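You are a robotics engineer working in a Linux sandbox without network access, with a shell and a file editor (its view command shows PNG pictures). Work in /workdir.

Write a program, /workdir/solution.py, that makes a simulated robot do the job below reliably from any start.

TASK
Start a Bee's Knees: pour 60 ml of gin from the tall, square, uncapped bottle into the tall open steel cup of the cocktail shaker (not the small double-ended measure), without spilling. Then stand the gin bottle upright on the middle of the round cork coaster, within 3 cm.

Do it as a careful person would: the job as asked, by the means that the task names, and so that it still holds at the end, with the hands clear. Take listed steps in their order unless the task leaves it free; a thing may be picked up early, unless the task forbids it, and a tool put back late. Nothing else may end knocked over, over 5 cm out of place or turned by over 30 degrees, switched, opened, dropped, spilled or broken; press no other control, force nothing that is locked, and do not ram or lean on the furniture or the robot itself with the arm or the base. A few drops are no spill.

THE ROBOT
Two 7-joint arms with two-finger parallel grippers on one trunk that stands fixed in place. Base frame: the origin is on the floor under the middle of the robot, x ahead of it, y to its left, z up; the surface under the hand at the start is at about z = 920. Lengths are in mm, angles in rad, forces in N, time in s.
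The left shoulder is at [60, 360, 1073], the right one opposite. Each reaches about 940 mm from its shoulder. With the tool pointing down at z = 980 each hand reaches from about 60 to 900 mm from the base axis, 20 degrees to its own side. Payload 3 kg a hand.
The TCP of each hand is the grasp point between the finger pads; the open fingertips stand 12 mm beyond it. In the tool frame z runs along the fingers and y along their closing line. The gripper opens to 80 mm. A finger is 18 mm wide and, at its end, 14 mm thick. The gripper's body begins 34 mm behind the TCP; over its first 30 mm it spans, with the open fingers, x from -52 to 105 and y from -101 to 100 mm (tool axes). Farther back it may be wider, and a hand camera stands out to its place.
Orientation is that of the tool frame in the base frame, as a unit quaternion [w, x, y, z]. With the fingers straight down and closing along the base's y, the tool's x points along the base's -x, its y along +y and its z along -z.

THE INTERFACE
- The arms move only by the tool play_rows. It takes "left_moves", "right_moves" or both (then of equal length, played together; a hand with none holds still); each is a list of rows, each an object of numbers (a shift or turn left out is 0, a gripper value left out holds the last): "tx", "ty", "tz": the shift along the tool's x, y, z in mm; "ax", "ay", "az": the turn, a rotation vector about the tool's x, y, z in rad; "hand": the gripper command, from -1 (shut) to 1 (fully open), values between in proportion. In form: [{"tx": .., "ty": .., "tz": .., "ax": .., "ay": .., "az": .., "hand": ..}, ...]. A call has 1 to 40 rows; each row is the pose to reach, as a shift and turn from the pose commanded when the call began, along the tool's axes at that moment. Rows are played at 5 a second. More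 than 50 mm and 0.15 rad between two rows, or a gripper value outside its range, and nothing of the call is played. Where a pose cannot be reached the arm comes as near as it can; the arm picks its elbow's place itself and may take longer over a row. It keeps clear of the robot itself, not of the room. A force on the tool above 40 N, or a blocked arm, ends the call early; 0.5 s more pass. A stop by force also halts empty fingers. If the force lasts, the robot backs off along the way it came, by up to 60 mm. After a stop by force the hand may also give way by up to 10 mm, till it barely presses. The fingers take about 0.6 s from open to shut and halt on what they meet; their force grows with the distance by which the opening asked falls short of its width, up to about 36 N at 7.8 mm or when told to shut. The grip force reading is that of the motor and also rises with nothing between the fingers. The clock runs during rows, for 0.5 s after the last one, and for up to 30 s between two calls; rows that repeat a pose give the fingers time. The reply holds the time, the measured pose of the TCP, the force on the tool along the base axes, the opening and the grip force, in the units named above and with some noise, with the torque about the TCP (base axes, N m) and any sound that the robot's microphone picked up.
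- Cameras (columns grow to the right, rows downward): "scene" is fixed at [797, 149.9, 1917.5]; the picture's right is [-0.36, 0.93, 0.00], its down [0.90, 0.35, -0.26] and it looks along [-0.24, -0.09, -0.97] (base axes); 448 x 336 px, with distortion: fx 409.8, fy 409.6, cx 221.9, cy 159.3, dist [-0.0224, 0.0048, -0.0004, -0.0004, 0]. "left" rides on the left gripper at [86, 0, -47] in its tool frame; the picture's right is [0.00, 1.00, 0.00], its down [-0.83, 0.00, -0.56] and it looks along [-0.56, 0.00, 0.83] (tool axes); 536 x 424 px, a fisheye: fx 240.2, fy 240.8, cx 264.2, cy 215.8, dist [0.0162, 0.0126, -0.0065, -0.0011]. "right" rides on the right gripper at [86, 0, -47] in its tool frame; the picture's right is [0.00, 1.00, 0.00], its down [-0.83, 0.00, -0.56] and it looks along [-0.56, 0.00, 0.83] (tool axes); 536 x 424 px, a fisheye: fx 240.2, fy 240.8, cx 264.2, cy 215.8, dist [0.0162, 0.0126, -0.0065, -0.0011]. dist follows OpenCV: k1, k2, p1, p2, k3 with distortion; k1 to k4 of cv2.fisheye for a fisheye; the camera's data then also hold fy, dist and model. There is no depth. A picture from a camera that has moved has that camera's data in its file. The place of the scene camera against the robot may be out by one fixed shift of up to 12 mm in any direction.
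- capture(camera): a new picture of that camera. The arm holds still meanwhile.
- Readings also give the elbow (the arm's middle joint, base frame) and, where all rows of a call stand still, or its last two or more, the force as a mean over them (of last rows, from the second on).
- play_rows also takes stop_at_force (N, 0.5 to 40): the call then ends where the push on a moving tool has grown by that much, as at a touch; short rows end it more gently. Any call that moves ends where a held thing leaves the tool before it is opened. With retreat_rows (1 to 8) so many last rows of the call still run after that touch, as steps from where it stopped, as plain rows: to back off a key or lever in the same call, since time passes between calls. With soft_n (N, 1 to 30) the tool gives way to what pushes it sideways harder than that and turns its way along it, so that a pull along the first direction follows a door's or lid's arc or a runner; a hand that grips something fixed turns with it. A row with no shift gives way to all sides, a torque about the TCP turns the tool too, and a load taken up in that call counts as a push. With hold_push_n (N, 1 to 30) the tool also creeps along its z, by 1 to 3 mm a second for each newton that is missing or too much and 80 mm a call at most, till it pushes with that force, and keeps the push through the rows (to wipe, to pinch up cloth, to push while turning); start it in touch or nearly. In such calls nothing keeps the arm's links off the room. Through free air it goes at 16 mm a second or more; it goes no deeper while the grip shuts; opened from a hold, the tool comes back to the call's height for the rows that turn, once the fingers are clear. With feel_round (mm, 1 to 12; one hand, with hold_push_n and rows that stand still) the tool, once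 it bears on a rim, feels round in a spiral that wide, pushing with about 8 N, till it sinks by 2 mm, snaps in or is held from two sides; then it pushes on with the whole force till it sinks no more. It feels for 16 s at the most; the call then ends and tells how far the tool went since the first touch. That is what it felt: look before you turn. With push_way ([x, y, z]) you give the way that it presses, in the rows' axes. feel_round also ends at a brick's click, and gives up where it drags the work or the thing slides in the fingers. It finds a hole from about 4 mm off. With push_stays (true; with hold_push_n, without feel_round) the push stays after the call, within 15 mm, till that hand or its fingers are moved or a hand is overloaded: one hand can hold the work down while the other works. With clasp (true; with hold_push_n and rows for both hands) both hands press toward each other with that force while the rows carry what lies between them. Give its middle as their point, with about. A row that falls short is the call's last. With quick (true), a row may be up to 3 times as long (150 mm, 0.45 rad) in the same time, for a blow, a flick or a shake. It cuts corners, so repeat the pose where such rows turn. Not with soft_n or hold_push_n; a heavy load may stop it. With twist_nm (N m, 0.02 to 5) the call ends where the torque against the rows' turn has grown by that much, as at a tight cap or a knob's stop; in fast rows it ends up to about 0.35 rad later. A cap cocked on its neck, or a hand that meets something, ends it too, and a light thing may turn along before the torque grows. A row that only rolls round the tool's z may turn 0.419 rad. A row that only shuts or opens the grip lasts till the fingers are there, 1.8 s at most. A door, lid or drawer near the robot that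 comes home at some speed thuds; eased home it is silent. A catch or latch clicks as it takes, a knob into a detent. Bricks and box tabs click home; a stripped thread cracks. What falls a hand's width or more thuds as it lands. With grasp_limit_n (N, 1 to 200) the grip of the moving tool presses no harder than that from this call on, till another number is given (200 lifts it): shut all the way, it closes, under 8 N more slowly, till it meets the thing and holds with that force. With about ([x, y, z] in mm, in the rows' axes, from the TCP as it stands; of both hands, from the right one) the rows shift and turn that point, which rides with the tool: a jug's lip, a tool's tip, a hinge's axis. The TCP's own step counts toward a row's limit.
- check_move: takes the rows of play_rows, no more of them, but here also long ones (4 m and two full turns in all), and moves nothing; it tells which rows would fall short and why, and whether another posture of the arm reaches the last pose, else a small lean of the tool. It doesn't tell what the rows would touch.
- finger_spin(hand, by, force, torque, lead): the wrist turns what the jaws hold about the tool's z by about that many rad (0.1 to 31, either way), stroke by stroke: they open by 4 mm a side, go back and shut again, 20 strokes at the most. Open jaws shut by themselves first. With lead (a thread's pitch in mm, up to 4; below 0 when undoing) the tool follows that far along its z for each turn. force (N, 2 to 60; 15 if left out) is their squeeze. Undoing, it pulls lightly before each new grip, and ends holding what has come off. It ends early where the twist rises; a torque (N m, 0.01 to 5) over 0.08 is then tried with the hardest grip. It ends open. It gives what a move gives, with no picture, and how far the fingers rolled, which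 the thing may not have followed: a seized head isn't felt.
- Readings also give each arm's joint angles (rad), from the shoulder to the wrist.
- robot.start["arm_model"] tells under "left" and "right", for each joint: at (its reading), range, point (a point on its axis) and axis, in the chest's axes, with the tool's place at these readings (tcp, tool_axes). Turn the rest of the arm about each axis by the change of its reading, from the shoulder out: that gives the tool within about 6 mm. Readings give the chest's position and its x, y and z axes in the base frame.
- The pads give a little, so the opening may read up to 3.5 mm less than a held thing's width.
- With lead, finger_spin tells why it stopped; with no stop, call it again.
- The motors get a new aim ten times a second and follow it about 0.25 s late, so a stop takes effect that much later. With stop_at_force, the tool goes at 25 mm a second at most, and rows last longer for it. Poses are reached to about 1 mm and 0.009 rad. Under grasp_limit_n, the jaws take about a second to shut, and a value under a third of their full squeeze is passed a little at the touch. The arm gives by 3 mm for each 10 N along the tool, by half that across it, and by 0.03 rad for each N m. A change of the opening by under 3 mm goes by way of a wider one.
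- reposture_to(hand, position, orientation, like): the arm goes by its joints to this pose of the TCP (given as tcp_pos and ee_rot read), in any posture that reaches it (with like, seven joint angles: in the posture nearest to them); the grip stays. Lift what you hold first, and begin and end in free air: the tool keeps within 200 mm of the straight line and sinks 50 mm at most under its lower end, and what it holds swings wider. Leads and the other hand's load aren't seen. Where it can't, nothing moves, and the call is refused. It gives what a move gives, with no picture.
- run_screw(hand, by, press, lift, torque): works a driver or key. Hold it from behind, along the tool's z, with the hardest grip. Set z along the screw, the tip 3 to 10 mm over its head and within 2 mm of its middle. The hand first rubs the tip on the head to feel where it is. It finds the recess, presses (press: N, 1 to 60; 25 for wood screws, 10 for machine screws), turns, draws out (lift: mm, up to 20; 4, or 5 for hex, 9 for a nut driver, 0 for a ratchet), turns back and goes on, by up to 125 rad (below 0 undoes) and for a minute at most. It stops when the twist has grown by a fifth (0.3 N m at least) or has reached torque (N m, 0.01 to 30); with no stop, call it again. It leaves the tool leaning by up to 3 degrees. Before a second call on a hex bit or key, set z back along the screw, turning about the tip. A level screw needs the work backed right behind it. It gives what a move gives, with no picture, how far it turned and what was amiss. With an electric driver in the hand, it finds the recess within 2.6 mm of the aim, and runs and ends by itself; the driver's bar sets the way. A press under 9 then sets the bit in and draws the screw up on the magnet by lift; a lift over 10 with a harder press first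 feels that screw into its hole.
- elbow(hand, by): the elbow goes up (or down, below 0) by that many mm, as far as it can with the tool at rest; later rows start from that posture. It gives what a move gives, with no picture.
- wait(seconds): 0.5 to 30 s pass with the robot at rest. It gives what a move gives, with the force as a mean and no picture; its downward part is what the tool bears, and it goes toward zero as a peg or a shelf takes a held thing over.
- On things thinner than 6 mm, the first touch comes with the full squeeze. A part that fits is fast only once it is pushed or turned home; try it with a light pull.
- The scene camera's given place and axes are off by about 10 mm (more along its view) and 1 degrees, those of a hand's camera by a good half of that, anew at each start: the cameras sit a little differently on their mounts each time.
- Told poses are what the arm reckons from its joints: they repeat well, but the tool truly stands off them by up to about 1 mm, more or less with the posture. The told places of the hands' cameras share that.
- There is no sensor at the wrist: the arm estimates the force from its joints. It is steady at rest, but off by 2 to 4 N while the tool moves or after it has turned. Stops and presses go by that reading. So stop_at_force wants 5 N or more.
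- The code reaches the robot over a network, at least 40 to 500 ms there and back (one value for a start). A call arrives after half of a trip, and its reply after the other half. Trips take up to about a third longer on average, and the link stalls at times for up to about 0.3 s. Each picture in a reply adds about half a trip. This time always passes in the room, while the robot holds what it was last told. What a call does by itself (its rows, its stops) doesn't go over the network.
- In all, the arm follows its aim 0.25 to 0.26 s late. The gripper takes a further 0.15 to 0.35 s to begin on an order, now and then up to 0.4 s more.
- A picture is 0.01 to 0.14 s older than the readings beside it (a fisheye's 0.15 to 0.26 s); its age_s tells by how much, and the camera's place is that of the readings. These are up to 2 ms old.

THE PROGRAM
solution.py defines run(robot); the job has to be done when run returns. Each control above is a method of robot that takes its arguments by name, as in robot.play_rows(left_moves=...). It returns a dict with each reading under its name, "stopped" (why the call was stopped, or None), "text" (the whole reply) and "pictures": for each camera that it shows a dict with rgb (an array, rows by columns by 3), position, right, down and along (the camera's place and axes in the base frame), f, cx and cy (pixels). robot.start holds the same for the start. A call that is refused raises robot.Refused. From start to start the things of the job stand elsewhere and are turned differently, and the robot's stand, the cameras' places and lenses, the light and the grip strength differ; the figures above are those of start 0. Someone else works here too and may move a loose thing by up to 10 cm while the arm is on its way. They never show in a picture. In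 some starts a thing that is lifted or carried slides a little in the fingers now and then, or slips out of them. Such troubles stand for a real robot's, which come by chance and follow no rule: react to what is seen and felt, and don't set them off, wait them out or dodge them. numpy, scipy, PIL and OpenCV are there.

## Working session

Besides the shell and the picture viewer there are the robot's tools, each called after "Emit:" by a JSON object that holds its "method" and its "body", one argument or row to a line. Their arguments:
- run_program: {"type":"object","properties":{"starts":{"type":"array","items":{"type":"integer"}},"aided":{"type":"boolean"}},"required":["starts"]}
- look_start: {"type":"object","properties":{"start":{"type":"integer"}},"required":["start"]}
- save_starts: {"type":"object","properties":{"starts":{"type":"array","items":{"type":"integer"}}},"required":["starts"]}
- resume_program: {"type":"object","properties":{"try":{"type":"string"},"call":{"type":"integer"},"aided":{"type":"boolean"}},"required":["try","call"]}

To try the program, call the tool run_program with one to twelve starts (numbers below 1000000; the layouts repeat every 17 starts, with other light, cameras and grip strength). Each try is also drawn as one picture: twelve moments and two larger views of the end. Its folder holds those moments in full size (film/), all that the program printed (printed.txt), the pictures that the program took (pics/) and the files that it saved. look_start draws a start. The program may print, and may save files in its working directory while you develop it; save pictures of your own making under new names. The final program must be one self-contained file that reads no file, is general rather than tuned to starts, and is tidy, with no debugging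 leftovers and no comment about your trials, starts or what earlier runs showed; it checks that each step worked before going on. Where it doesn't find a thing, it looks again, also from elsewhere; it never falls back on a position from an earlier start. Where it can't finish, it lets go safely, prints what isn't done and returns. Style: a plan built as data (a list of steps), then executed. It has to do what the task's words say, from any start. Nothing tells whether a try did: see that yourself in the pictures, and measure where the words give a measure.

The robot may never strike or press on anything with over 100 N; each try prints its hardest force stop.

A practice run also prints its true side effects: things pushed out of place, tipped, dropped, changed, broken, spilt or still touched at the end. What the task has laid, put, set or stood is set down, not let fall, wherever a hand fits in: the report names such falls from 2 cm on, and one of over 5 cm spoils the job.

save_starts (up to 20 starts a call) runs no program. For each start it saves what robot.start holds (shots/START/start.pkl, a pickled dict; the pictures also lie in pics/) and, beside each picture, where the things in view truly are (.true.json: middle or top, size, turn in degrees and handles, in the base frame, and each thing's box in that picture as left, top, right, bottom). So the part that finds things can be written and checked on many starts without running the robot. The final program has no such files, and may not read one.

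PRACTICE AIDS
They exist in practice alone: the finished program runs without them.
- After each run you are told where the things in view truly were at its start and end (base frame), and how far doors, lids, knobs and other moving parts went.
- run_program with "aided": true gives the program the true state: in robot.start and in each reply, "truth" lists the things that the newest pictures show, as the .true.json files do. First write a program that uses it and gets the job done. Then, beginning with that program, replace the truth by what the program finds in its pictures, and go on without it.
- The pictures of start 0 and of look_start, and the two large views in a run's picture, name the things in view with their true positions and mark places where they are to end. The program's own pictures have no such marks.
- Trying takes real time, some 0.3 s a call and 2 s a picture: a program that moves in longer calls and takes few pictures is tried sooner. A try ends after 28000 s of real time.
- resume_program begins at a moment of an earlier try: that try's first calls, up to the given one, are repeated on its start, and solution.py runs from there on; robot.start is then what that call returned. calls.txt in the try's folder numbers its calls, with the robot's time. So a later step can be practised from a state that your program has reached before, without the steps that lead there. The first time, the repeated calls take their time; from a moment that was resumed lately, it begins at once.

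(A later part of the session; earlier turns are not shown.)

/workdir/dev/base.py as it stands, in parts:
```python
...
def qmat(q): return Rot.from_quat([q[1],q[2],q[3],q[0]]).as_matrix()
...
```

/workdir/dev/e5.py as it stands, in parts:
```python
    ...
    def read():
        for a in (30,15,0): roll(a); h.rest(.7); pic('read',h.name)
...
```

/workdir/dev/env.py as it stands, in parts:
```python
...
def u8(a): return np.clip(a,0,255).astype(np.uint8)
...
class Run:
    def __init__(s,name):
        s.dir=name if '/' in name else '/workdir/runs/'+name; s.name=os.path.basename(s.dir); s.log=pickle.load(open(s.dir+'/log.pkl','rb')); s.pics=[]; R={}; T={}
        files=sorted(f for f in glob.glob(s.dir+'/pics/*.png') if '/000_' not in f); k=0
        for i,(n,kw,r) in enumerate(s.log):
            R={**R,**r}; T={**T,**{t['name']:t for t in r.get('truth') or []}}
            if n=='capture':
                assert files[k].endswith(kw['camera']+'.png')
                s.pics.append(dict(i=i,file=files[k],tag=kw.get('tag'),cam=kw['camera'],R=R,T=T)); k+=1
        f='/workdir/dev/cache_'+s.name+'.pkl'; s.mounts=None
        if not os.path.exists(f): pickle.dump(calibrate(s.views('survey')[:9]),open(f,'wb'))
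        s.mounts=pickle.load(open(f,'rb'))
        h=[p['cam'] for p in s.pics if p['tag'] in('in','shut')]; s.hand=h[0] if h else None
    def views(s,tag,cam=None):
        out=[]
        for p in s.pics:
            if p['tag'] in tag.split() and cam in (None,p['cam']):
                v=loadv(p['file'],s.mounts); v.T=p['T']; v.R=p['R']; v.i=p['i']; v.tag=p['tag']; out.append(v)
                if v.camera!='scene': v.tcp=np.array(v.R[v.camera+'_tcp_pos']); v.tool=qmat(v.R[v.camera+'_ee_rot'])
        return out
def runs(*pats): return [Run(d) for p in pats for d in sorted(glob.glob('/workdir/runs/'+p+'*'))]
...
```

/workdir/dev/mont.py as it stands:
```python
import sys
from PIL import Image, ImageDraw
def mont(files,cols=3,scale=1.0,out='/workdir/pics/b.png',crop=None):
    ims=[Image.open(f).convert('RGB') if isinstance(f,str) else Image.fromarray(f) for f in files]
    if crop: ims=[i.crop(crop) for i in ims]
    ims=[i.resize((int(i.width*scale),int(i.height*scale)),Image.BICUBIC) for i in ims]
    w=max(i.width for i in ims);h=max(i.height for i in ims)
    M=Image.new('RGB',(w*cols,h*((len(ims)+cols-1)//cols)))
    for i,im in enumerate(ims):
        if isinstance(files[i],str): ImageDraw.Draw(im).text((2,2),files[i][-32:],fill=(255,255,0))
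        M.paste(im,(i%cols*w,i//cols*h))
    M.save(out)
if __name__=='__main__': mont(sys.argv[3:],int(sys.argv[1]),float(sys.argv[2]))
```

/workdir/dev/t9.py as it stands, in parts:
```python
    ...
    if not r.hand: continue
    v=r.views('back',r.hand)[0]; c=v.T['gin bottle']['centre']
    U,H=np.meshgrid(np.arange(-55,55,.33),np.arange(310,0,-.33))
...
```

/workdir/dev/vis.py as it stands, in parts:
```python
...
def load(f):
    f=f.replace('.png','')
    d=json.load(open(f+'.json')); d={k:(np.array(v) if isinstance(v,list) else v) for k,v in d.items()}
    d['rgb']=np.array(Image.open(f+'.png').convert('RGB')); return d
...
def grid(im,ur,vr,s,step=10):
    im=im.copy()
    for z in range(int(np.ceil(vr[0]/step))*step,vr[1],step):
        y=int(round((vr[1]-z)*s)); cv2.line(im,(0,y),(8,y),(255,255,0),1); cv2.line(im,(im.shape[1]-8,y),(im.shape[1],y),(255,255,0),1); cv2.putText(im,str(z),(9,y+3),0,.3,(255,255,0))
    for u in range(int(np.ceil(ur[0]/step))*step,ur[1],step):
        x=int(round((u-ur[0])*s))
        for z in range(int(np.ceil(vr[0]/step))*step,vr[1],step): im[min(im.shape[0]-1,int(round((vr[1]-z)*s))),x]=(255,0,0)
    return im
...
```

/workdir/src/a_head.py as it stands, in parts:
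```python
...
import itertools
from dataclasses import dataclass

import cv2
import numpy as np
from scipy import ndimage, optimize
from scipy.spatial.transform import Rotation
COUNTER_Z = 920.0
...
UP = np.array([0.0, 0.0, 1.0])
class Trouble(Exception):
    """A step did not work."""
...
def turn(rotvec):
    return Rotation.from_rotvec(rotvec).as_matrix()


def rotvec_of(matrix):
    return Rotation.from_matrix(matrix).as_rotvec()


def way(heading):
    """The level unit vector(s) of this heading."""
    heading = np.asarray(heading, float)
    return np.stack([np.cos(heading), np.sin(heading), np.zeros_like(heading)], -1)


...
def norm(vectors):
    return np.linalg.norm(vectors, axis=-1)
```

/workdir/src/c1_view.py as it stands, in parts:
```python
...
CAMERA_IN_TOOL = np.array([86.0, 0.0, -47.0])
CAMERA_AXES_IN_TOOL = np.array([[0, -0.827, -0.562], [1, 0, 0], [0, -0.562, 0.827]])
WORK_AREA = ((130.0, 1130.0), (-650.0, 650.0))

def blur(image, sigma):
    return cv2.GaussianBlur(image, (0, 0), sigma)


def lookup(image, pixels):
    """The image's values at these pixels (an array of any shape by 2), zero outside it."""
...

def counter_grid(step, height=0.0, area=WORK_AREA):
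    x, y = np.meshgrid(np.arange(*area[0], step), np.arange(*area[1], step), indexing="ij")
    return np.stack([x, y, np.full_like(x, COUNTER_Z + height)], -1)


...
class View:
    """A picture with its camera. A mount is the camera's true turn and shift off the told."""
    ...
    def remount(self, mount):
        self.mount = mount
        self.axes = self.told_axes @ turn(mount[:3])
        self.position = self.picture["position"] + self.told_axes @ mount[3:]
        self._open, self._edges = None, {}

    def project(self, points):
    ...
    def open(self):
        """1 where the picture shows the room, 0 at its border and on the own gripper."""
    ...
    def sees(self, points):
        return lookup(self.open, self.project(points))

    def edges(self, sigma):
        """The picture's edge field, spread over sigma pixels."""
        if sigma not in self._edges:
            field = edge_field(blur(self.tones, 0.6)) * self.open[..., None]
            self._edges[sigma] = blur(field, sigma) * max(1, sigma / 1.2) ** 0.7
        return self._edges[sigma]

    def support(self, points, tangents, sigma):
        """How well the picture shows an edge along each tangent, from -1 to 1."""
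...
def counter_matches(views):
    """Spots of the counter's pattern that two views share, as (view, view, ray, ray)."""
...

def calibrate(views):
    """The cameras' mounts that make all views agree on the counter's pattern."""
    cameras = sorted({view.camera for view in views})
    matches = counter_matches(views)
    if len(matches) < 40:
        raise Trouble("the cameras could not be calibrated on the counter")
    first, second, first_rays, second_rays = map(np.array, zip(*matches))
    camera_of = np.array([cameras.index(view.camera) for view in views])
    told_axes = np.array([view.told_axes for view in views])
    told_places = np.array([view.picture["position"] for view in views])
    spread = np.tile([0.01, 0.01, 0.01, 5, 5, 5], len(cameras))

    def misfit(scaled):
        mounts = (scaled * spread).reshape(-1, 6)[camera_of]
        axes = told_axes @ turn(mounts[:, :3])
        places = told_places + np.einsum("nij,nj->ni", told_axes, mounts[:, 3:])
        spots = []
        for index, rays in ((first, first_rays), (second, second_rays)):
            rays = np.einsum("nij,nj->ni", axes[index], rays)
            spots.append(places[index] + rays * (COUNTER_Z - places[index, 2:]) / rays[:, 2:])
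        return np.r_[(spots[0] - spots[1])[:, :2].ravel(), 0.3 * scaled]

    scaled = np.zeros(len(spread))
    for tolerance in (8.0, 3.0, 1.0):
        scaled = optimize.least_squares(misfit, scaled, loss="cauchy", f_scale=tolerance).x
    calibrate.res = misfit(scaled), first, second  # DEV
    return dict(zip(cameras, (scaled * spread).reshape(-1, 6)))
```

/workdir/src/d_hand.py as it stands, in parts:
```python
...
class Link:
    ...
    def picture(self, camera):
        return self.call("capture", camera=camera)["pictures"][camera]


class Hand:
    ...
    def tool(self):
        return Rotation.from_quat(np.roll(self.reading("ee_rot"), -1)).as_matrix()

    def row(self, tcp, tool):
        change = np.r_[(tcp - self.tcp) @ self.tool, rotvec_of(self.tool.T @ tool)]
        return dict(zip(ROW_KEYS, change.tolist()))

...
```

View /workdir/pics/b.png

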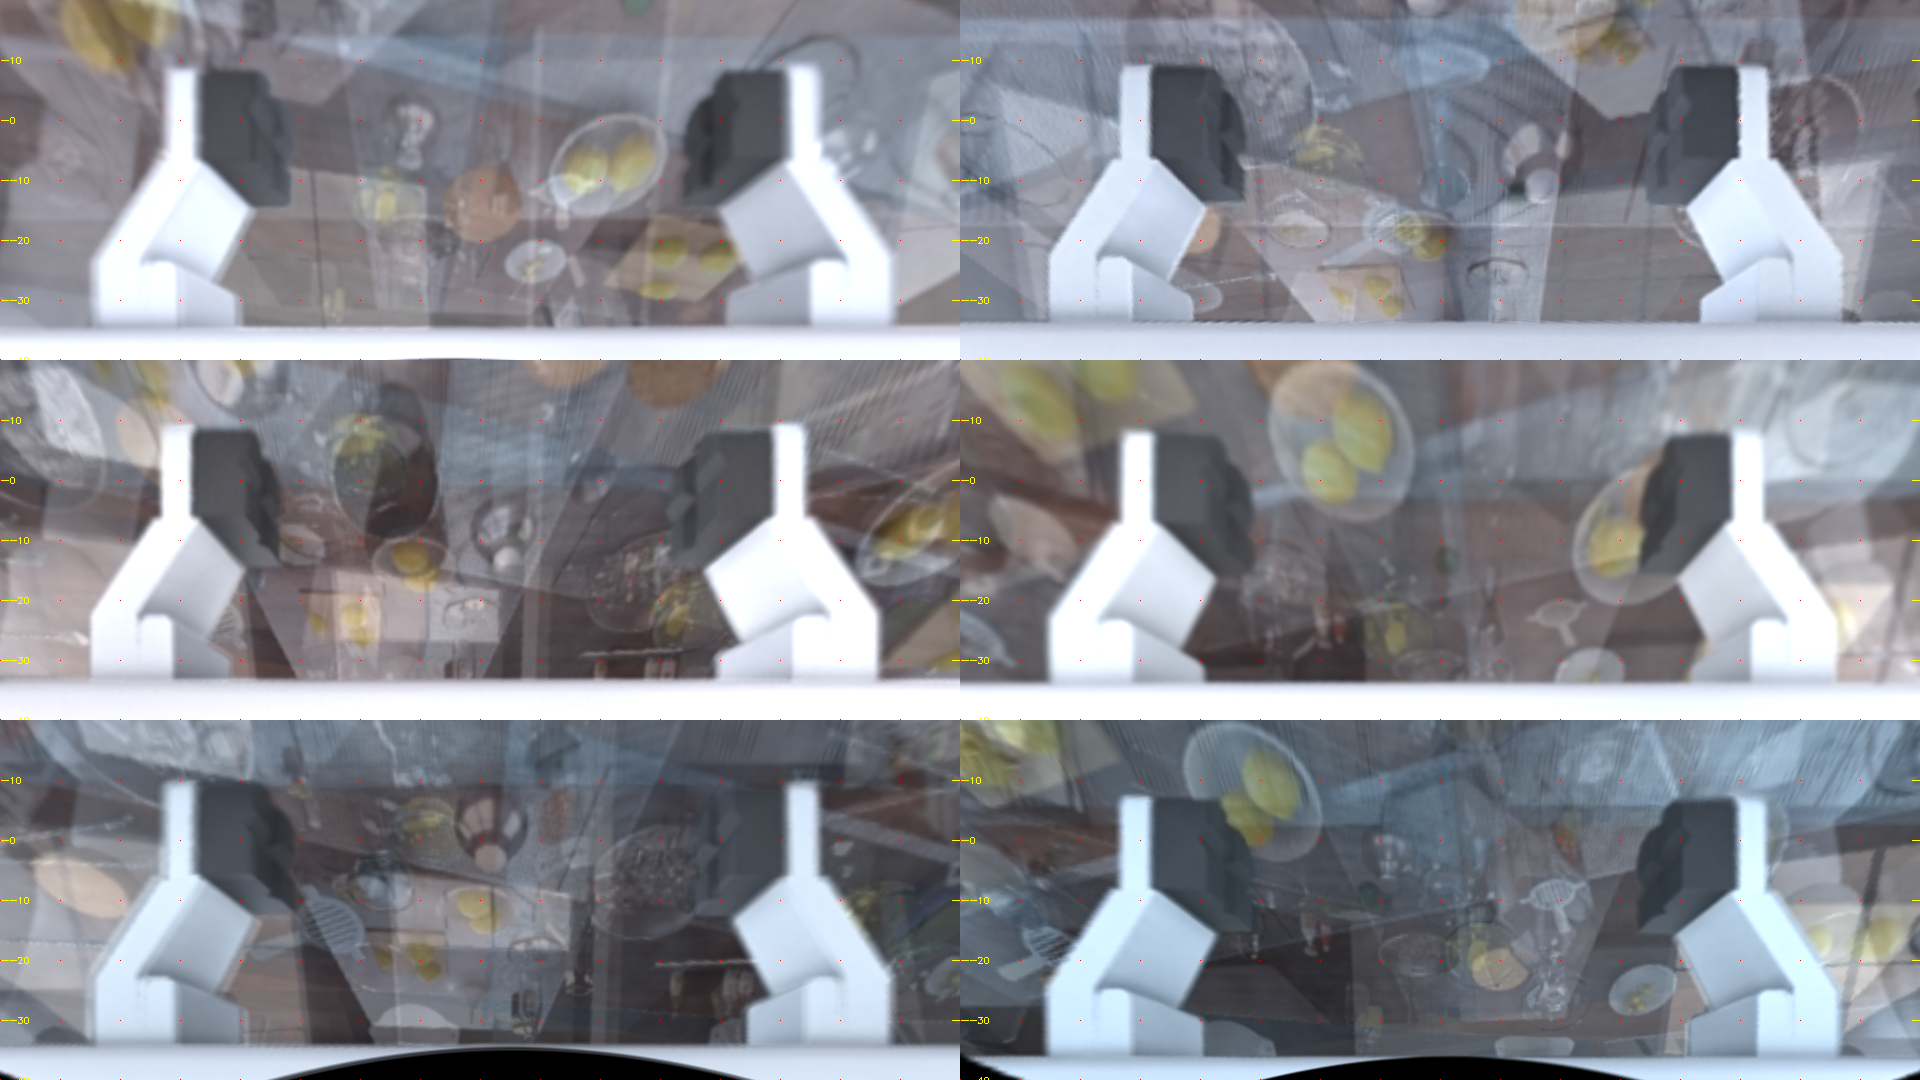

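```bash
cd /workdir && python - <<'E'
s=open('src/c1_view.py').read()
s=s.replace('''WORK_AREA = (''','''# The outline of an open finger's white side, which faces the camera, in the tool frame.
FINGER_OUTLINE = np.array([(9, 48.8, -6), (9, 48.8, 8.5), (9, 54, 8.5), (9, 54, -6),
                           (9, 66, -23), (9, 66, -30)])
WORK_AREA = (''')
s=s.replace('''def counter_grid(''','''def lattice(*values):
    """All combinations of these values, one in each row."""
    return np.stack(np.meshgrid(*values, indexing="ij"), -1).reshape(-1, len(values))


def climb(score, start, steps, halvings):
    """The top of score (a function of many rows at once) near start, and its height."""
    moves = lattice(*[(0, -step, step) if step else (0,) for step in steps])
    best = np.array(start, float)
    for _ in range(12 + 3 * halvings):
        scores = score(best + moves)
        best = best + moves[scores.argmax()]
        if scores.argmax() == 0:
            if not halvings:
                break
            moves, halvings = moves / 2, halvings - 1
    return best, scores.max()


def counter_grid(''')
a=s.index("def calibrate(")
s=s[:a]+'''def finger_rays(views):
    """Corners of a hand's open fingers, in its camera's told axes, and the rays to them."""
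    lens = View(views[0].camera, {**views[0].picture, "position": np.zeros(3),
                                  **dict(zip(("right", "down", "along"), np.eye(3)))})
    darkest = np.min([view.tones.mean(2) for view in views], 0)
    points = np.linspace(FINGER_OUTLINE[:-1], FINGER_OUTLINE[1:], 8)[1:-1]
    inward = np.cross(np.diff(FINGER_OUTLINE, axis=0), [1, 0, 0])
    inward /= norm(inward)[:, None]

    def both(points):
        points = np.reshape([points, points * [1, -1, 1]], (-1, 3))
        return (points - CAMERA_IN_TOOL) @ CAMERA_AXES_IN_TOOL

    def contrast(shifts, depth):
        smooth = blur(darkest, 1.5 * depth)
        inner, outer = (lookup(smooth, lens.project(both(points + side * inward) - shifts[:, None]))
                        for side in (depth, -depth))
        return (inner - outer).mean(1)

    shifts = lattice(*[np.arange(-24, 25, 2.0)] * 3)
    shift, height = climb(lambda shifts: contrast(shifts, 0.7),
                          shifts[contrast(shifts, 2.0).argmax()], (1, 1, 1), 4)
    if height < 1:
        raise Trouble(f"the {lens.camera} camera does not show its fingers")
    corners = both(FINGER_OUTLINE[3])
    return corners, (corners - shift) / norm(corners - shift)[:, None]


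def calibrate(views):
    """The cameras' mounts that fit the fingers and the counter's pattern, and its spots."""
    cameras = sorted({view.camera for view in views})
    matches = counter_matches(views)
    if len(matches) < 40:
        raise Trouble("the cameras could not be calibrated on the counter")
    first, second, first_rays, second_rays = map(np.array, zip(*matches))
    fingers = {index: finger_rays([view for view in views if view.camera == camera])
               for index, camera in enumerate(cameras) if camera != "scene"}
    camera_of = np.array([cameras.index(view.camera) for view in views])
    told_axes = np.array([view.told_axes for view in views])
    told_places = np.array([view.picture["position"] for view in views])
    spread = np.array([0.01, 0.01, 0.01, 5, 5, 5])

    def spots(mounts):
        axes = told_axes @ turn(mounts[camera_of, :3])
        places = told_places + np.einsum("nij,nj->ni", told_axes, mounts[camera_of, 3:])
        for index, rays in ((first, first_rays), (second, second_rays)):
            rays = np.einsum("nij,nj->ni", axes[index], rays)
            yield places[index, :2] + rays[:, :2] * (COUNTER_Z - places[index, 2:]) / rays[:, 2:]

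    def misfit(scaled):
        mounts = scaled.reshape(-1, 6) * spread
        misses = [100 * np.cross(corners - mounts[index, 3:], rays @ turn(mounts[index, :3]).T)
                  for index, (corners, rays) in fingers.items()]
        apart = np.subtract(*spots(mounts))
        apart = np.sign(apart) * tolerance * np.sqrt(np.log1p((apart / tolerance) ** 2))
        return np.r_[apart.ravel(), np.ravel(misses), 0.3 * scaled]

    scaled = np.zeros(6 * len(cameras))
    for tolerance in (8.0, 3.0, 1.0):
        scaled = optimize.least_squares(misfit, scaled, ftol=1e-5).x
    mounts = scaled.reshape(-1, 6) * spread
    here, there = spots(mounts)
    calibrate.res = norm(here - there)  # DEV
    return dict(zip(cameras, mounts)), here[norm(here - there) < 2.5]


'''
open('src/c1_view.py','w').write(s)
s=open('dev/env.py').read()
s=s.replace("s.mounts=pickle.load(open(f,'rb'))","s.mounts,s.spots=pickle.load(open(f,'rb'))")
open('dev/env.py','w').write(s)
E
cd dev; mkdir -p old; mv cache_* old/; cat > t11.py <<'E'
from env import *
for d in sorted(glob.glob('../runs/00[89]*')):
    t=time.time(); r=Run(d); o=pickle.load(open('old/cache_'+r.name+'.pkl','rb'))
    print(r.name,*[np.r_[np.degrees(m[:3]),m[3:]].round(1) for m in [r.mounts[c]-o[c] for c in ('left','right')]],np.median(calibrate.res).round(2),len(r.spots),round(time.time()-t,1))
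E
python t11.py
```

```text
008_start35 [ 0.1  0.2  0.  -2.4  1.2 -0. ] [ 0.1  0.   0.  -0.8  1.2 -0.4] 1.87 958 3.2
009_start34 [ 0.   0.   0.1 -0.6  0.6 -1.1] [ 0.   0.   0.  -0.4  0.3 -1. ] 1.63 848 3.0
009_start36 [ 0.1  0.1 -0.1 -1.8  1.4 -0.5] [-0.   0.  -0.3 -1.2 -0.5  1.4] 2.14 1098 3.1
009_start37 [ 0.2  0.1 -0.3 -1.6  1.5  0.1] [ 0.1  0.   0.1 -0.3  0.7 -0.3] 1.87 1276 3.3
009_start38 [ 0.   0.  -0.1 -0.2 -0.1 -1.1] [ 0.1  0.1  0.1 -1.4  1.5 -1.4] 1.65 1110 3.0
009_start39 [ 0.1  0.2 -0.2 -2.6  1.  -1.6] [ 0.1  0.1  0.1 -1.7  0.4 -2.1] 2.56 750 3.4
009_start40 [ 0.2 -0.   0.3  0.3  2.4  0.9] [ 0.1  0.1 -0.2 -1.1  1.7 -0.2] 2.53 738 3.5
009_start41 [ 0.2  0.  -0.2 -0.8  2.9 -0. ] [ 0.1  0.1 -0.3 -1.7  0.6 -0.2] 2.12 865 3.1
009_start42 [ 0.2  0.2  0.2 -1.8  2.5 -0.6] [ 0.2  0.1  0.1 -1.1  2.4 -0.5] 1.9 879 3.3
009_start43 [ 0.2  0.1  0.1 -0.9  2.3 -1.4] [ 0.1  0.1  0.1 -1.1  0.7 -1.8] 1.91 1062 3.1
009_start44 [ 0.1  0.1 -0.1 -1.   1.7 -1.5] [ 0.2  0.1  0.2 -1.2  2.  -2.6] 2.15 710 3.0
009_start45 [ 0.1  0.  -0.  -0.6  1.  -1. ] [ 0.1  0.1 -0.  -1.1  0.7 -0.8] 1.58 1061 3.0
009_start46 [ 0.2  0.1  0.1 -1.6  2.2 -1.8] [ 0.1  0.1  0.6 -0.7  0.9 -1.1] 2.8 732 3.0
```

```bash
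cd /workdir && python - <<'E'
s=open('src/c1_view.py').read()
s=s.replace('''[(9, 48.8, -6), (9, 48.8, 8.5), (9, 54, 8.5), (9, 54, -6),
                           (9, 66, -23), (9, 66, -30)]''','''[(9.5, 48.8, -4.5), (9.5, 48.8, 10), (9.5, 54, 10), (9.5, 54, -4.5),
                           (9.5, 66, -21.5), (9.5, 66, -28.5)]''')
open('src/c1_view.py','w').write(s)
E
cd dev; rm cache_*; cat > t12.py <<'E'
from env import *
ims=[]
for d in ['009_start39','009_start46']:
    r=Run(d); V=r.views('survey'); M=counter_matches(V)
    a,b,ra,rb=map(np.array,zip(*M)); AX=np.array([v.axes for v in V]); PO=np.array([v.position for v in V])
    def res(x,mode):
        A=AX@turn(x[:27].reshape(9,3)*(mode&1)); out=[]
        for i,ry in((a,ra),(b,rb)):
            if mode&2:
                th=np.arccos(ry[:,2]); c=np.array([0,0,0,0,1,1,1,1,2])[i]; t2=th*(1+x[27+c]+x[30+c]*th**2); ry=np.c_[ry[:,:2]*(np.sin(t2)/np.sin(th))[:,None],np.cos(t2)]
            w=np.einsum('nij,nj->ni',A[i],ry); out.append(PO[i,:2]+w[:,:2]*(920+(x[33]*100 if mode&4 else 0)-PO[i,2:])/w[:,2:])
        return np.r_[(out[0]-out[1]).ravel(),x*100]
    for mode in (0,1,2,4,7):
        x=optimize.least_squares(res,np.zeros(34),args=(mode,),loss='cauchy').x
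        e=norm(res(x,mode)[:-34].reshape(-1,2)); print(mode,len(e),np.percentile(e,[25,50,75]),np.degrees(np.abs(x[:27]).max()).round(2),x[27:]*100)
E
python t12.py
```

```text
0 1879 [1.33 2.58 5.53] 0.0 [0. 0. 0. 0. 0. 0. 0.]
1 1879 [0.62 1.13 2.16] 0.43 [0. 0. 0. 0. 0. 0. 0.]
2 1879 [1.32 2.52 5.54] 0.0 [ 0.08 -0.13  0.08 -0.25  0.31 -1.12  0.  ]
4 1879 [1.35 2.57 5.55] 0.0 [ 0.    0.    0.    0.    0.    0.   -0.18]
7 1879 [0.63 1.07 2.1 ] 0.45 [-0.34 -0.54 -0.33  0.03  0.17 -1.96  0.33]
0 1746 [1.44 2.86 5.33] 0.0 [0. 0. 0. 0. 0. 0. 0.]
1 1746 [0.79 1.29 2.43] 0.97 [0. 0. 0. 0. 0. 0. 0.]
2 1746 [1.45 2.77 5.18] 0.0 [ 0.1   0.1   0.08 -0.17  0.14 -0.22  0.  ]
4 1746 [1.45 2.81 5.24] 0.0 [ 0.    0.    0.    0.    0.    0.   -0.39]
7 1746 [0.74 1.26 2.44] 0.85 [-0.38 -0.45 -0.36 -0.15  0.13 -1.44 -0.04]
```

```bash
cd /workdir/dev; sed -i 's/for mode in (0,1,2,4,7)/for mode in (1,)/' t12.py; cat >> t12.py <<'E'
        for v,w in zip(V,np.degrees(x[:27]).reshape(9,3)):
            if v.camera=='scene': print(w); continue
            p=r.log[v.i-2][2]; R0=qmat(p[v.camera+'_ee_rot'])
            print(w,np.degrees(rotvec_of(R0.T@v.tool)),v.tcp-p[v.camera+'_tcp_pos'],np.degrees(rotvec_of((v.tool@CAMERA_AXES_IN_TOOL).T@v.told_axes)),v.picture.get('age_s'))
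print({k:x for k,x in V[0].picture.items() if k!='rgb'}); print(r.log[V[0].i][2]['pictures'])
E
python t12.py
```

```text
1 1879 [0.62 1.13 2.16] 0.43 [0. 0. 0. 0. 0. 0. 0.]
[-0.03 -0.01  0.  ] [0.19 0.25 0.04] [-0.2  0.3  0.2] [-0.06  0.01  0.09] 0.173
[0.1  0.2  0.14] [ 0.02  0.01 -0.25] [-0.1  0.1  0.1] [-0.03 -0.02  0.15] 0.205
[ 0.08 -0.16  0.06] [ 0.03 -0.03 -0.11] [ 0.3  0.1 -0.2] [0.01 0.13 0.06] 0.182
[0.11 0.21 0.25] [0.12 0.19 0.14] [-0.5 -0.5 -0.1] [-0.08 -0.15  0.07] 0.201
[-0.01 -0.04 -0.41] [-0.1   0.13 -0.02] [ 0.  -0.1  0. ] [-0.05 -0.1   0.05] 0.158
[ 0.01  0.03 -0.41] [-0.01 -0.17  0.08] [-0.1  0.1  0. ] [ 0.13 -0.08  0.1 ] 0.169
[-0.02 -0.15 -0.43] [-0.03  0.    0.11] [-0.2 -0.1  0.1] [-0.08  0.04  0.07] 0.183
[-0.1   0.09 -0.35] [-0.02  0.1   0.26] [ 0.  -0.1  0.9] [ 0.05 -0.07  0.01] 0.164
[ 0.03  0.01 -0.39]
1 1746 [0.79 1.29 2.43] 0.97 [0. 0. 0. 0. 0. 0. 0.]
[ 0.06 -0.09 -0.43] [0.11 0.01 0.02] [0.1 0.1 0. ] [ 0.05 -0.04  0.11] 0.235
[ 0.03  0.05 -0.36] [ 0.01  0.01 -0.08] [-0.1  0.2  0. ] [0.04 0.   0.04] 0.225
[ 0.03 -0.13 -0.37] [ 0.14  0.11 -0.07] [0.  0.3 0. ] [-0.03  0.08  0.  ] 0.215
[ 0.02  0.08 -0.31] [0. 0. 0.] [ 0.8 -1.4 -0.1] [-0.07 -0.08 -0.05] 0.224
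[-0.11 -0.08 -0.91] [-0.09  0.02 -0.14] [-0.2 -0.1  0.3] [-0.05 -0.05  0.01] 0.183
[ 0.08 -0.08 -0.97] [-0.01 -0.    0.16] [ 0.   0.  -0.2] [ 0.07 -0.   -0.03] 0.204
[ 0.15 -0.13 -0.92] [-0.07  0.    0.22] [-0.2 -0.1  0.2] [-0.03  0.08  0.1 ] 0.207
[-0.06 -0.01 -0.86] [-0.01  0.01 -0.1 ] [-0.1  0.1 -0.7] [-0.02  0.02  0.08] 0.183
[ 0.02  0.01 -0.48]
{'position': array([ 342.6,  184.2, 1478.4]), 'right': array([-0.25,  0.97,  0.01]), 'down': array([0.96, 0.25, 0.16]), 'along': array([ 0.15,  0.05, -0.99]), 'f': 240.2, 'cx': 264.2, 'cy': 215.8, 'fy': 240.8, 'dist': array([ 0.02,  0.01, -0.01, -0.  ]), 'model': 'fisheye', 'age_s': 0.235}
{'left': {'position': array([ 342.6,  184.2, 1478.4]), 'right': array([-0.25,  0.97,  0.01]), 'down': array([0.96, 0.25, 0.16]), 'along': array([ 0.15,  0.05, -0.99]), 'f': 240.2, 'cx': 264.2, 'cy': 215.8, 'fy': 240.8, 'dist': array([ 0.02,  0.01, -0.01, -0.  ]), 'model': 'fisheye', 'age_s': 0.235}}
```

```bash
cd /workdir/dev; cat > t13.py <<'E'
from env import *
for d in ['009_start46']:
    r=Run(d); V=r.views('survey')
    for k in range(3):
        m,sp=calibrate(V); print(*[np.r_[np.degrees(x[:3]),x[3:]].round(1) for x in m.values()],np.percentile(calibrate.res,[25,50,75]),len(calibrate.res))
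        for v in V: v.remount(m[v.camera])
E
python t13.py
```

```text
[-0.2 -0.   0.1  4.9 -2.9  6. ] [-0.   0.2 -0.2 -3.5  0.6 -5.2] [  0.3   0.7  -0.7 -10.4   8.2  -7.5] [1.43 2.68 5.27] 1746
[-0.2 -0.   0.1  4.9 -2.9  6. ] [-0.   0.2 -0.2 -3.5  0.6 -5.2] [ 0.3  0.7 -0.7 -9.9  8.2 -7.5] [1.44 2.7  5.3 ] 1773
[-0.2 -0.   0.1  4.9 -2.9  6. ] [-0.   0.2 -0.2 -3.5  0.6 -5.2] [ 0.3  0.7 -0.7 -9.9  8.3 -7.5] [1.44 2.71 5.29] 1768
```

```bash
cd /workdir && python - <<'E'
s=open('src/c1_view.py').read()
a=s.index("    def both(points):"); b=s.index("def calibrate(")
s=s[:a]+'''    def seen(points, side):
        return (points * [1, side, 1] - CAMERA_IN_TOOL).reshape(-1, 3) @ CAMERA_AXES_IN_TOOL

    def contrast(shifts, side, depth):
        inner, outer = (lookup(blur(darkest, 1.5 * depth),
                               lens.project(seen(points + offset * inward, side) - shifts[:, None]))
                        for offset in (depth, -depth))
        return (inner - outer).mean(1)

    shifts = lattice(*[np.arange(-24, 25, 2.0)] * 3)
    rough = shifts[(contrast(shifts, -1, 2.0) + contrast(shifts, 1, 2.0)).argmax()]
    corners, rays = [], []
    for side in (-1, 1):
        shift, height = climb(partial(contrast, side=side, depth=0.7), rough, (1, 1, 0), 4)
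        if height < 1:
            raise Trouble(f"the {lens.camera} camera does not show its fingers")
        corners.append(seen(FINGER_OUTLINE[3], side)[0])
        rays.append((corners[-1] - shift) / norm(corners[-1] - shift))
    return np.array(corners), np.array(rays)


'''+s[b:]
open('src/c1_view.py','w').write(s)
s=open('src/a_head.py').read()
s=s.replace("from dataclasses import dataclass\n","from dataclasses import dataclass\nfrom functools import partial\n")
open('src/a_head.py','w').write(s)
E
cd dev; rm cache_*; python t11.py; python t12.py | head -20 | cut -c1-30
```

```text
008_start35 [-0.   0.2  0.  -2.3 -0.3  1.1] [-0.   0.1 -0.1 -1.1 -0.3  0.5] 1.96 907 3.3
009_start34 [-0.1  0.1  0.1 -0.7 -1.  -0.1] [-0.1  0.   0.  -0.5 -1.3  0. ] 1.61 890 2.9
009_start36 [-0.   0.1 -0.1 -1.9 -0.   0.6] [-0.1  0.  -0.2 -0.9 -2.   2.5] 2.06 1137 2.9
009_start37 [ 0.   0.1 -0.2 -1.4  0.   1.2] [-0.1  0.1 -0.2 -0.9 -0.9  1. ] 1.67 1426 2.8
009_start38 [-0.1 -0.  -0.1 -0.1 -1.5 -0.2] [-0.   0.1 -0.1 -1.8 -0.1 -0.3] 1.51 1158 2.6
009_start39 [-0.   0.2  0.2 -1.9 -0.4 -0.8] [-0.1  0.2 -0.  -2.  -1.1 -1. ] 2.33 813 2.8
009_start40 [ 0.1  0.  -0.2 -0.4  1.   1.6] [ 0.   0.  -0.2 -1.   0.1  0.9] 1.64 1065 2.9
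009_start41 [ 0.1  0.  -0.1 -0.8  1.6  0.9] [-0.1  0.1 -0.1 -1.4 -1.   1. ] 1.76 970 2.6
009_start42 [ 0.1  0.2 -0.  -2.   1.1  0.4] [ 0.1  0.1 -0.1 -1.5  0.9  0.6] 1.7 948 2.8
009_start43 [ 0.1  0.1 -0.1 -1.1  0.9 -0.4] [-0.1  0.1 -0.1 -1.4 -1.  -0.5] 1.57 1185 2.7
009_start44 [ 0.   0.  -0.  -0.8  0.1 -0.3] [ 0.1  0.1 -0.  -1.7  0.5 -1.5] 1.57 857 3.0
009_start45 [-0.   0.  -0.1 -0.8 -0.3 -0.1] [-0.   0.1 -0.2 -1.3 -0.6 -0.1] 1.58 1060 2.7
009_start46 [ 0.1  0.1 -0.  -1.7  0.7 -0.7] [-0.1  0.1 -0.  -1.8 -0.9  0.7] 1.69 1138 2.7
1 1844 [0.61 1.07 2.17] 0.44 [
[-0.05 -0.03 -0.44] [0.19 0.25
[ 0.09  0.13 -0.3 ] [ 0.02  0.
[ 0.04 -0.21 -0.35] [ 0.03 -0.
[ 0.08  0.16 -0.19] [0.12 0.19
[ 0.03 -0.03 -0.22] [-0.1   0.
[ 0.    0.07 -0.18] [-0.01 -0.
[-0.06 -0.15 -0.2 ] [-0.03  0.
[-0.08  0.11 -0.13] [-0.02  0.
[ 0.01  0.03 -0.2 ]
1 1777 [0.73 1.27 2.44] 0.4 [0
[ 0.08 -0.03 -0.4 ] [0.11 0.01
[ 0.06  0.06 -0.36] [ 0.01  0.
[-0.02 -0.18 -0.35] [ 0.14  0.
[ 0.04  0.11 -0.28] [0. 0. 0.]
[-0.14  0.03 -0.3 ] [-0.09  0.
[ 0.01 -0.01 -0.37] [-0.01 -0.
[ 0.13 -0.16 -0.3 ] [-0.07  0.
[-0.1   0.08 -0.24] [-0.01  0.
[ 0.04 -0.01 -0.33]
```

```bash
cd /workdir && python - <<'E'
s=open('src/c1_view.py').read()
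a=s.index("    def seen(points, side):"); b=s.index("def calibrate(")
s=s[:a]+'''    def in_camera(points):
        return (np.reshape(points, (-1, 3)) - CAMERA_IN_TOOL) @ CAMERA_AXES_IN_TOOL

    def tone(points, shifts, depth):
        both = in_camera([points, points * [1, -1, 1]])
        return lookup(blur(darkest, 1.5 * depth), lens.project(both - shifts[:, None])).mean(1)

    def contrast(shifts, depth=0.7):
        return (tone(points + depth * inward, shifts, depth)
                - tone(points - depth * inward, shifts, depth))

    shifts = lattice(*[np.arange(-24, 25, 2.0)] * 3)
    shift, height = climb(contrast, shifts[contrast(shifts, 2.0).argmax()], (1, 1, 1), 4)
    if height < 1:
        raise Trouble(f"the {lens.camera} camera does not show its fingers")
    told = in_camera(FINGER_OUTLINE[3] * [1, 0, 1])[0]
    return told, told - shift


'''+s[b:]
s=s.replace('''def finger_rays(views):
    """Corners of a hand's open fingers, in its camera's told axes, and the rays to them."""''','''def finger_middle(views):
    """The middle between a hand's open fingers in its camera's axes, as told and as seen."""''')
s=s.replace("finger_rays(","finger_middle(")
s=s.replace('''        misses = [100 * np.cross(corners - mounts[index, 3:], rays @ turn(mounts[index, :3]).T)
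                  for index, (corners, rays) in fingers.items()]''','''        misses = [50 * (turn(mounts[index, :3]) @ seen + mounts[index, 3:] - told)
                  for index, (told, seen) in fingers.items()]''')
open('src/c1_view.py','w').write(s)
E
cd dev; rm cache_*; python t11.py | tail -5
cat > t14.py <<'E'
from env import *
# mean edge energy, rectified on the plane through the true axis, for stand-off and held views
RR=runs('008','009'); ims=[]
for tag,hr in (('back end',(120,300)),('in shut',(120,300))):
    acc=0;n=0;D=[]
    for r in RR:
        if not r.hand: continue
        for v in r.views(tag,r.hand):
            c=np.array(v.T['gin bottle']['centre'])-[0,0,152]
            U,H=np.meshgrid(np.arange(-70,70,.2),np.arange(hr[1],hr[0],-.2))
            P=c+U[...,None]*v.tool[:,1]+H[...,None]*UP
            acc=acc+norm(lookup(v.edges(.5),v.project(P))); n+=1; D.append((v.position-c)@v.tool)
    print(np.array(D).T.round())
    ims.append(vis.grid(np.dstack([u8(acc/n*600)]*3),(-70,70),hr,5))
mont(ims,2)
E
python t14.py
```

```text
009_start42 [ 0.1  0.2 -0.  -2.1  1.2  0.5] [ 0.1  0.1 -0.  -1.3  0.9  0.5] 1.63 959 2.8
009_start43 [ 0.1  0.1 -0.  -1.2  0.8 -0.3] [-0.1  0.  -0.  -0.7 -0.7 -0.7] 1.49 1201 2.7
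009_start44 [ 0.   0.  -0.  -0.5  0.3 -0.5] [ 0.1  0.1  0.  -1.2  0.6 -1.5] 1.56 857 2.9
009_start45 [-0.   0.1 -0.  -0.9 -0.4 -0. ] [-0.1  0.  -0.  -0.9 -0.7  0.2] 1.55 1097 2.9
009_start46 [ 0.1  0.1 -0.  -1.7  0.7 -0.7] [-0.   0.  -0.  -0.9 -0.6 -0.1] 1.49 1196 2.8
[[ 245.  245.  241.  241.  245.  245.  245.  241.  244.  241.  241.  241.  248.]
 [  -8.   -8.    2.   -8.   -3.   -6.   -5.    2.    5.    2.   -0.    6.   -4.]
 [-121. -122. -116. -124. -126. -120. -120. -119. -126. -119. -119. -115. -126.]]
[[245. 245. 241. 241. 242. 241. 244. 244. 244. 244. 241. 240. 244. 244. 241. 241. 240. 240. 248. 248.]
 [ -7.  -7.   1.   2.  -8.  -7.  -3.  -3.  -5.  -5.   1.   1.   4.   5.   0.  -0.   6.   6.  -5.  -4.]
 [-57. -57. -52. -52. -60. -60. -62. -62. -54. -55. -53. -53. -62. -62. -55. -55. -50. -50. -62. -62.]]
```

View /workdir/pics/b.png

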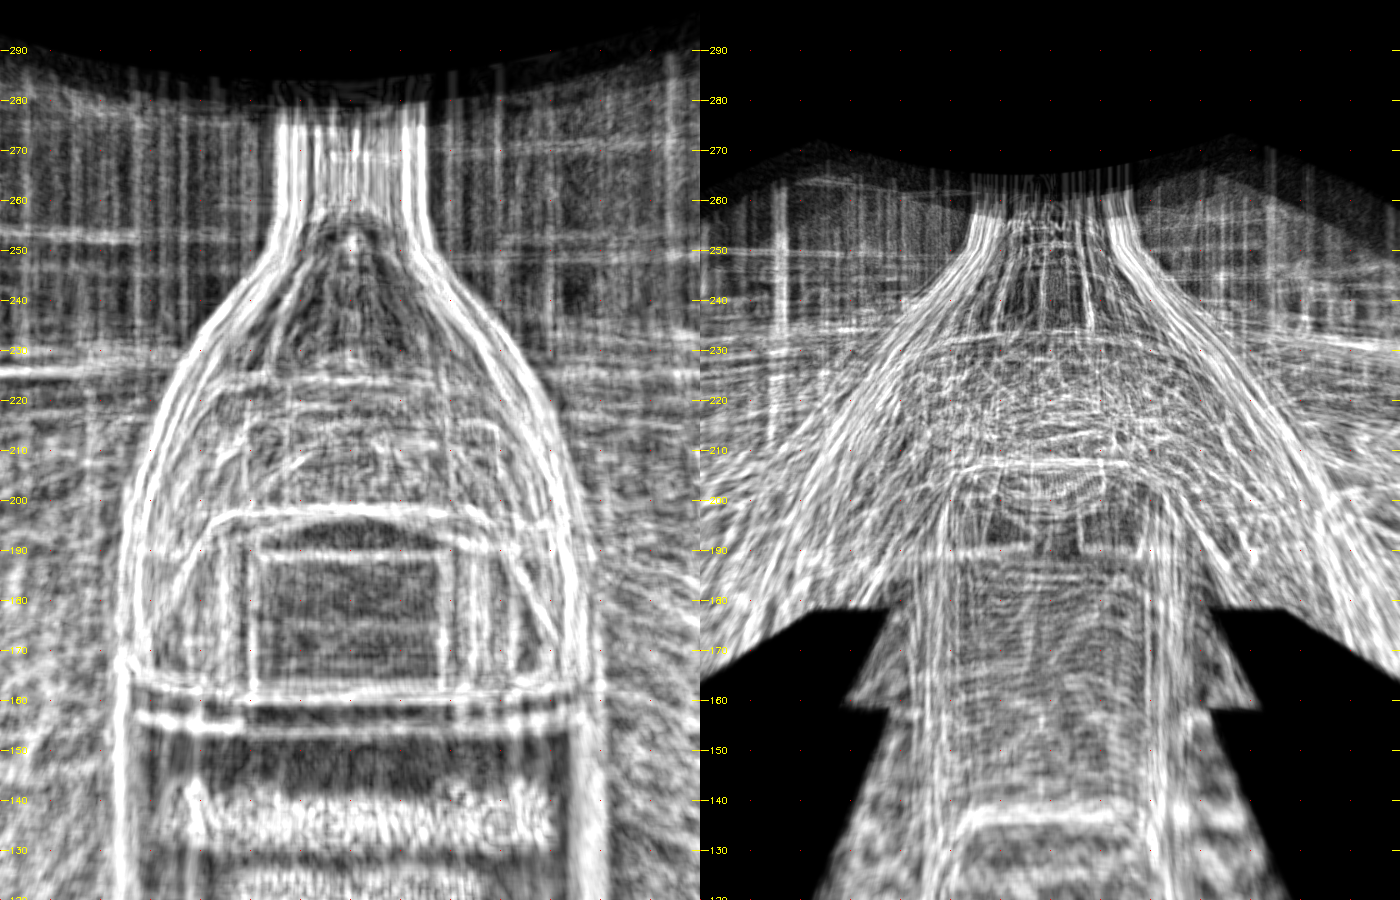

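```bash
cd /workdir && cat > src/c2_shape.py <<'E'
# ---------------------------------------------------------------- the bottle's shape

# Height, half width and squareness (a superellipse's power) of the bottle's sections.
BOTTLE_SECTIONS = np.array([
    (0, 38, 5), (185, 38, 5), (195, 37.8, 4.8), (205, 37, 4.2), (215, 35.5, 3.6), (225, 32.5, 3),
    (235, 27.5, 2.5), (243, 22, 2.2), (250, 16.8, 2), (256, 14.8, 2), (264, 14.5, 2),
    (304, 14.5, 2)])


def section(heights, angles, inset=0.0):
    """Points of the glass, or this far inside it, from the middle of the bottle's foot."""
    half, power = np.moveaxis(interpolate.pchip_interpolate(
        BOTTLE_SECTIONS[:, 0], BOTTLE_SECTIONS[:, 1:], heights), -1, 0)
    reach = (np.abs(np.cos(angles)) ** power + np.abs(np.sin(angles)) ** power) ** (-1 / power)
    return way(angles) * ((half - inset) * reach)[..., None] + heights[..., None] * UP


class Glass:
    """The bottle's outer surface at some heights."""

    def __init__(self, heights):
        heights, angles = np.meshgrid(heights, np.radians(np.arange(0, 360, 3)), indexing="ij")
        self.points = section(heights, angles)
        normals = np.cross(section(heights, angles + 1e-3) - self.points,
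                           section(heights + 0.1, angles) - self.points)
        self.normals = normals / norm(normals)[..., None]

    def outline(self, eye, foot, axes):
        """Points, normals and tangents of the outline seen from eye, for a bottle so placed."""
        facing = (((eye - foot) @ axes - self.points) * self.normals).sum(-1)
        ring, spot = np.nonzero(facing * np.roll(facing, 1, 1) < 0)
        share = (facing[ring, spot] / (facing[ring, spot] - facing[ring, spot - 1]))[:, None]
        points, normals = (((1 - share) * values[ring, spot] + share * values[ring, spot - 1])
                           @ axes.T for values in (self.points, self.normals))
        tangents = np.cross(normals, foot + points - eye)
        return foot + points, normals, tangents / norm(tangents)[:, None]


E
sed -i 's/from scipy import ndimage, optimize/from scipy import interpolate, ndimage, optimize/' src/a_head.py
cd dev; cat > t15.py <<'E'
from env import *
RR=runs('008','009'); ims=[]
HS=np.arange(20,300,2.); G=Glass(HS); OFF=np.arange(-10,8,.1)
def prof(v,G):
    t=v.T['gin bottle']; foot=np.array(t['centre'])-[0,0,152]
    p,n,tg=G.outline(v.position,foot,turn(UP*np.radians(t['yaw'])))
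    s=v.support(p[:,None]+n[:,None]*OFF[:,None],tg[:,None],.5); w=v.sees(p)
    k=np.round((p[:,2]-foot[2]-20)/2).astype(int); S=np.zeros((len(HS),len(OFF))); W=np.zeros(len(HS)); np.add.at(S,k,s); np.add.at(W,k,w); return S,W
for tag in ('back end','in shut','survey'):
    L=[prof(v,G) for r in RR if r.hand for v in r.views(tag,r.hand if tag!='survey' else None)]
    S=sum(l[0] for l in L)/(sum(l[1] for l in L)[:,None]+1)
    im=np.dstack([u8(cv2.resize(S[::-1],None,fx=2,fy=5,interpolation=cv2.INTER_NEAREST)*330+40)]*3); im[::3,200]=(255,0,0)
    for h in range(20,300,20): cv2.putText(im,str(h),(0,int((299-h)*2.5)+3),0,.35,(255,255,0))
    ims.append(im)
mont(ims,3)
E
python t15.py
```

```text
(no output)
```

View /workdir/pics/b.png

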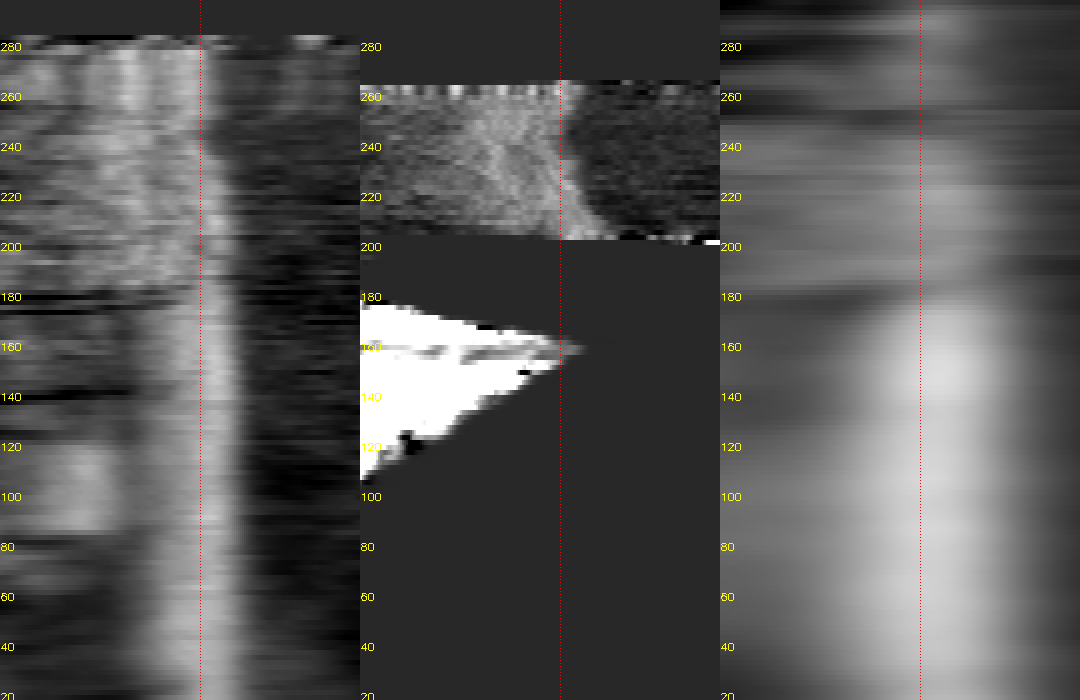

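```bash
cd /workdir/dev; cat > t16.py <<'E'
from env import *
RR=runs('008','009')
sets=[[v for r in RR if r.hand for v in r.views(tag,r.hand)] for tag in ('back end','in shut','survey')]
def score():
    G=Glass(np.r_[np.arange(30,180,10.),np.arange(180,282,1.5)]); tot=0
    for V in sets:
        s=0
        for v in V:
            t=v.T['gin bottle']; foot=np.array(t['centre'])-[0,0,152]+v.d
            p,n,tg=G.outline(v.position,foot,turn(UP*np.radians(t['yaw']))); px=(norm(p-v.position)/240)[:,None]
            s+=(v.support(p,tg,1.)-(V is not sets[2])*v.support(p+3*px*n,tg,1.)).sum()
        tot+=s/len(V)
    return tot
for V in sets:
    for v in V: v.d=np.zeros(3)
B=BOTTLE_SECTIONS
B[:,2]=[6,6,6,5.6,4.6,3.5,2.7,2.2,2,2,2,2]
for it,st in enumerate((1,1,.5,.5,.25,.25)):
    best=score()
    for rows,c,d in [([0,1],1,.2),([0,1],2,.5),([10,11],1,.3)]+[([i],1,.4) for i in range(2,10)]+[([i],2,.08*B[i,2]) for i in range(2,9)]:
        for sg in (1,-1):
            B[rows,c]+=sg*d*st; s=score()
            if s>best: best=s; break
            B[rows,c]-=sg*d*st
    if it in (1,3):
        G=Glass(np.arange(30,282,1.5))
        for V in sets[:2]:
            for v in V:
                t=v.T['gin bottle']; foot=np.array(t['centre'])-[0,0,152]
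                p,n,tg=G.outline(v.position,foot,turn(UP*np.radians(t['yaw']))); px=(norm(p-v.position)/240)[:,None]
                d,_=climb(lambda d:(v.support(p+(d@v.tool.T)[:,None],tg,1.)-v.support(p+(d@v.tool.T)[:,None]+3*px*n,tg,1.)).sum(1),np.zeros(3),(.5,.5,.5),2); v.e=d
            E=np.array([v.e for v in V]); print(E.mean(0),E.std(0))
            for v in V: v.d=v.tool@(v.e-E.mean(0))
    print(best)
print(B.T)
E
time python t16.py
```

```text
90.56383959463543
[-0.15  0.12  0.44] [1.06 0.62 1.07]
[-0.74  0.29 -0.65] [0.42 0.43 0.49]
90.59495162029901
103.92846772752034
[ 0.18  0.12 -0.09] [0.59 0.56 1.15]
[0.11 0.29 0.21] [0.47 0.41 0.58]
104.10808707366326
105.23276988547865
105.39896904593053
[[  0.   185.   195.   205.   215.   225.   235.   243.   250.   256.   264.   304.  ]
 [ 37.85  37.85  38.    36.9   35.1   32.3   27.4   21.1   16.2   15.    14.35  14.35]
 [  6.     6.     5.3    5.71   4.78   3.36   2.59   2.18   2.16   2.     2.     2.  ]]
real	0m12.585s
user	0m11.813s
sys	0m0.952s
```

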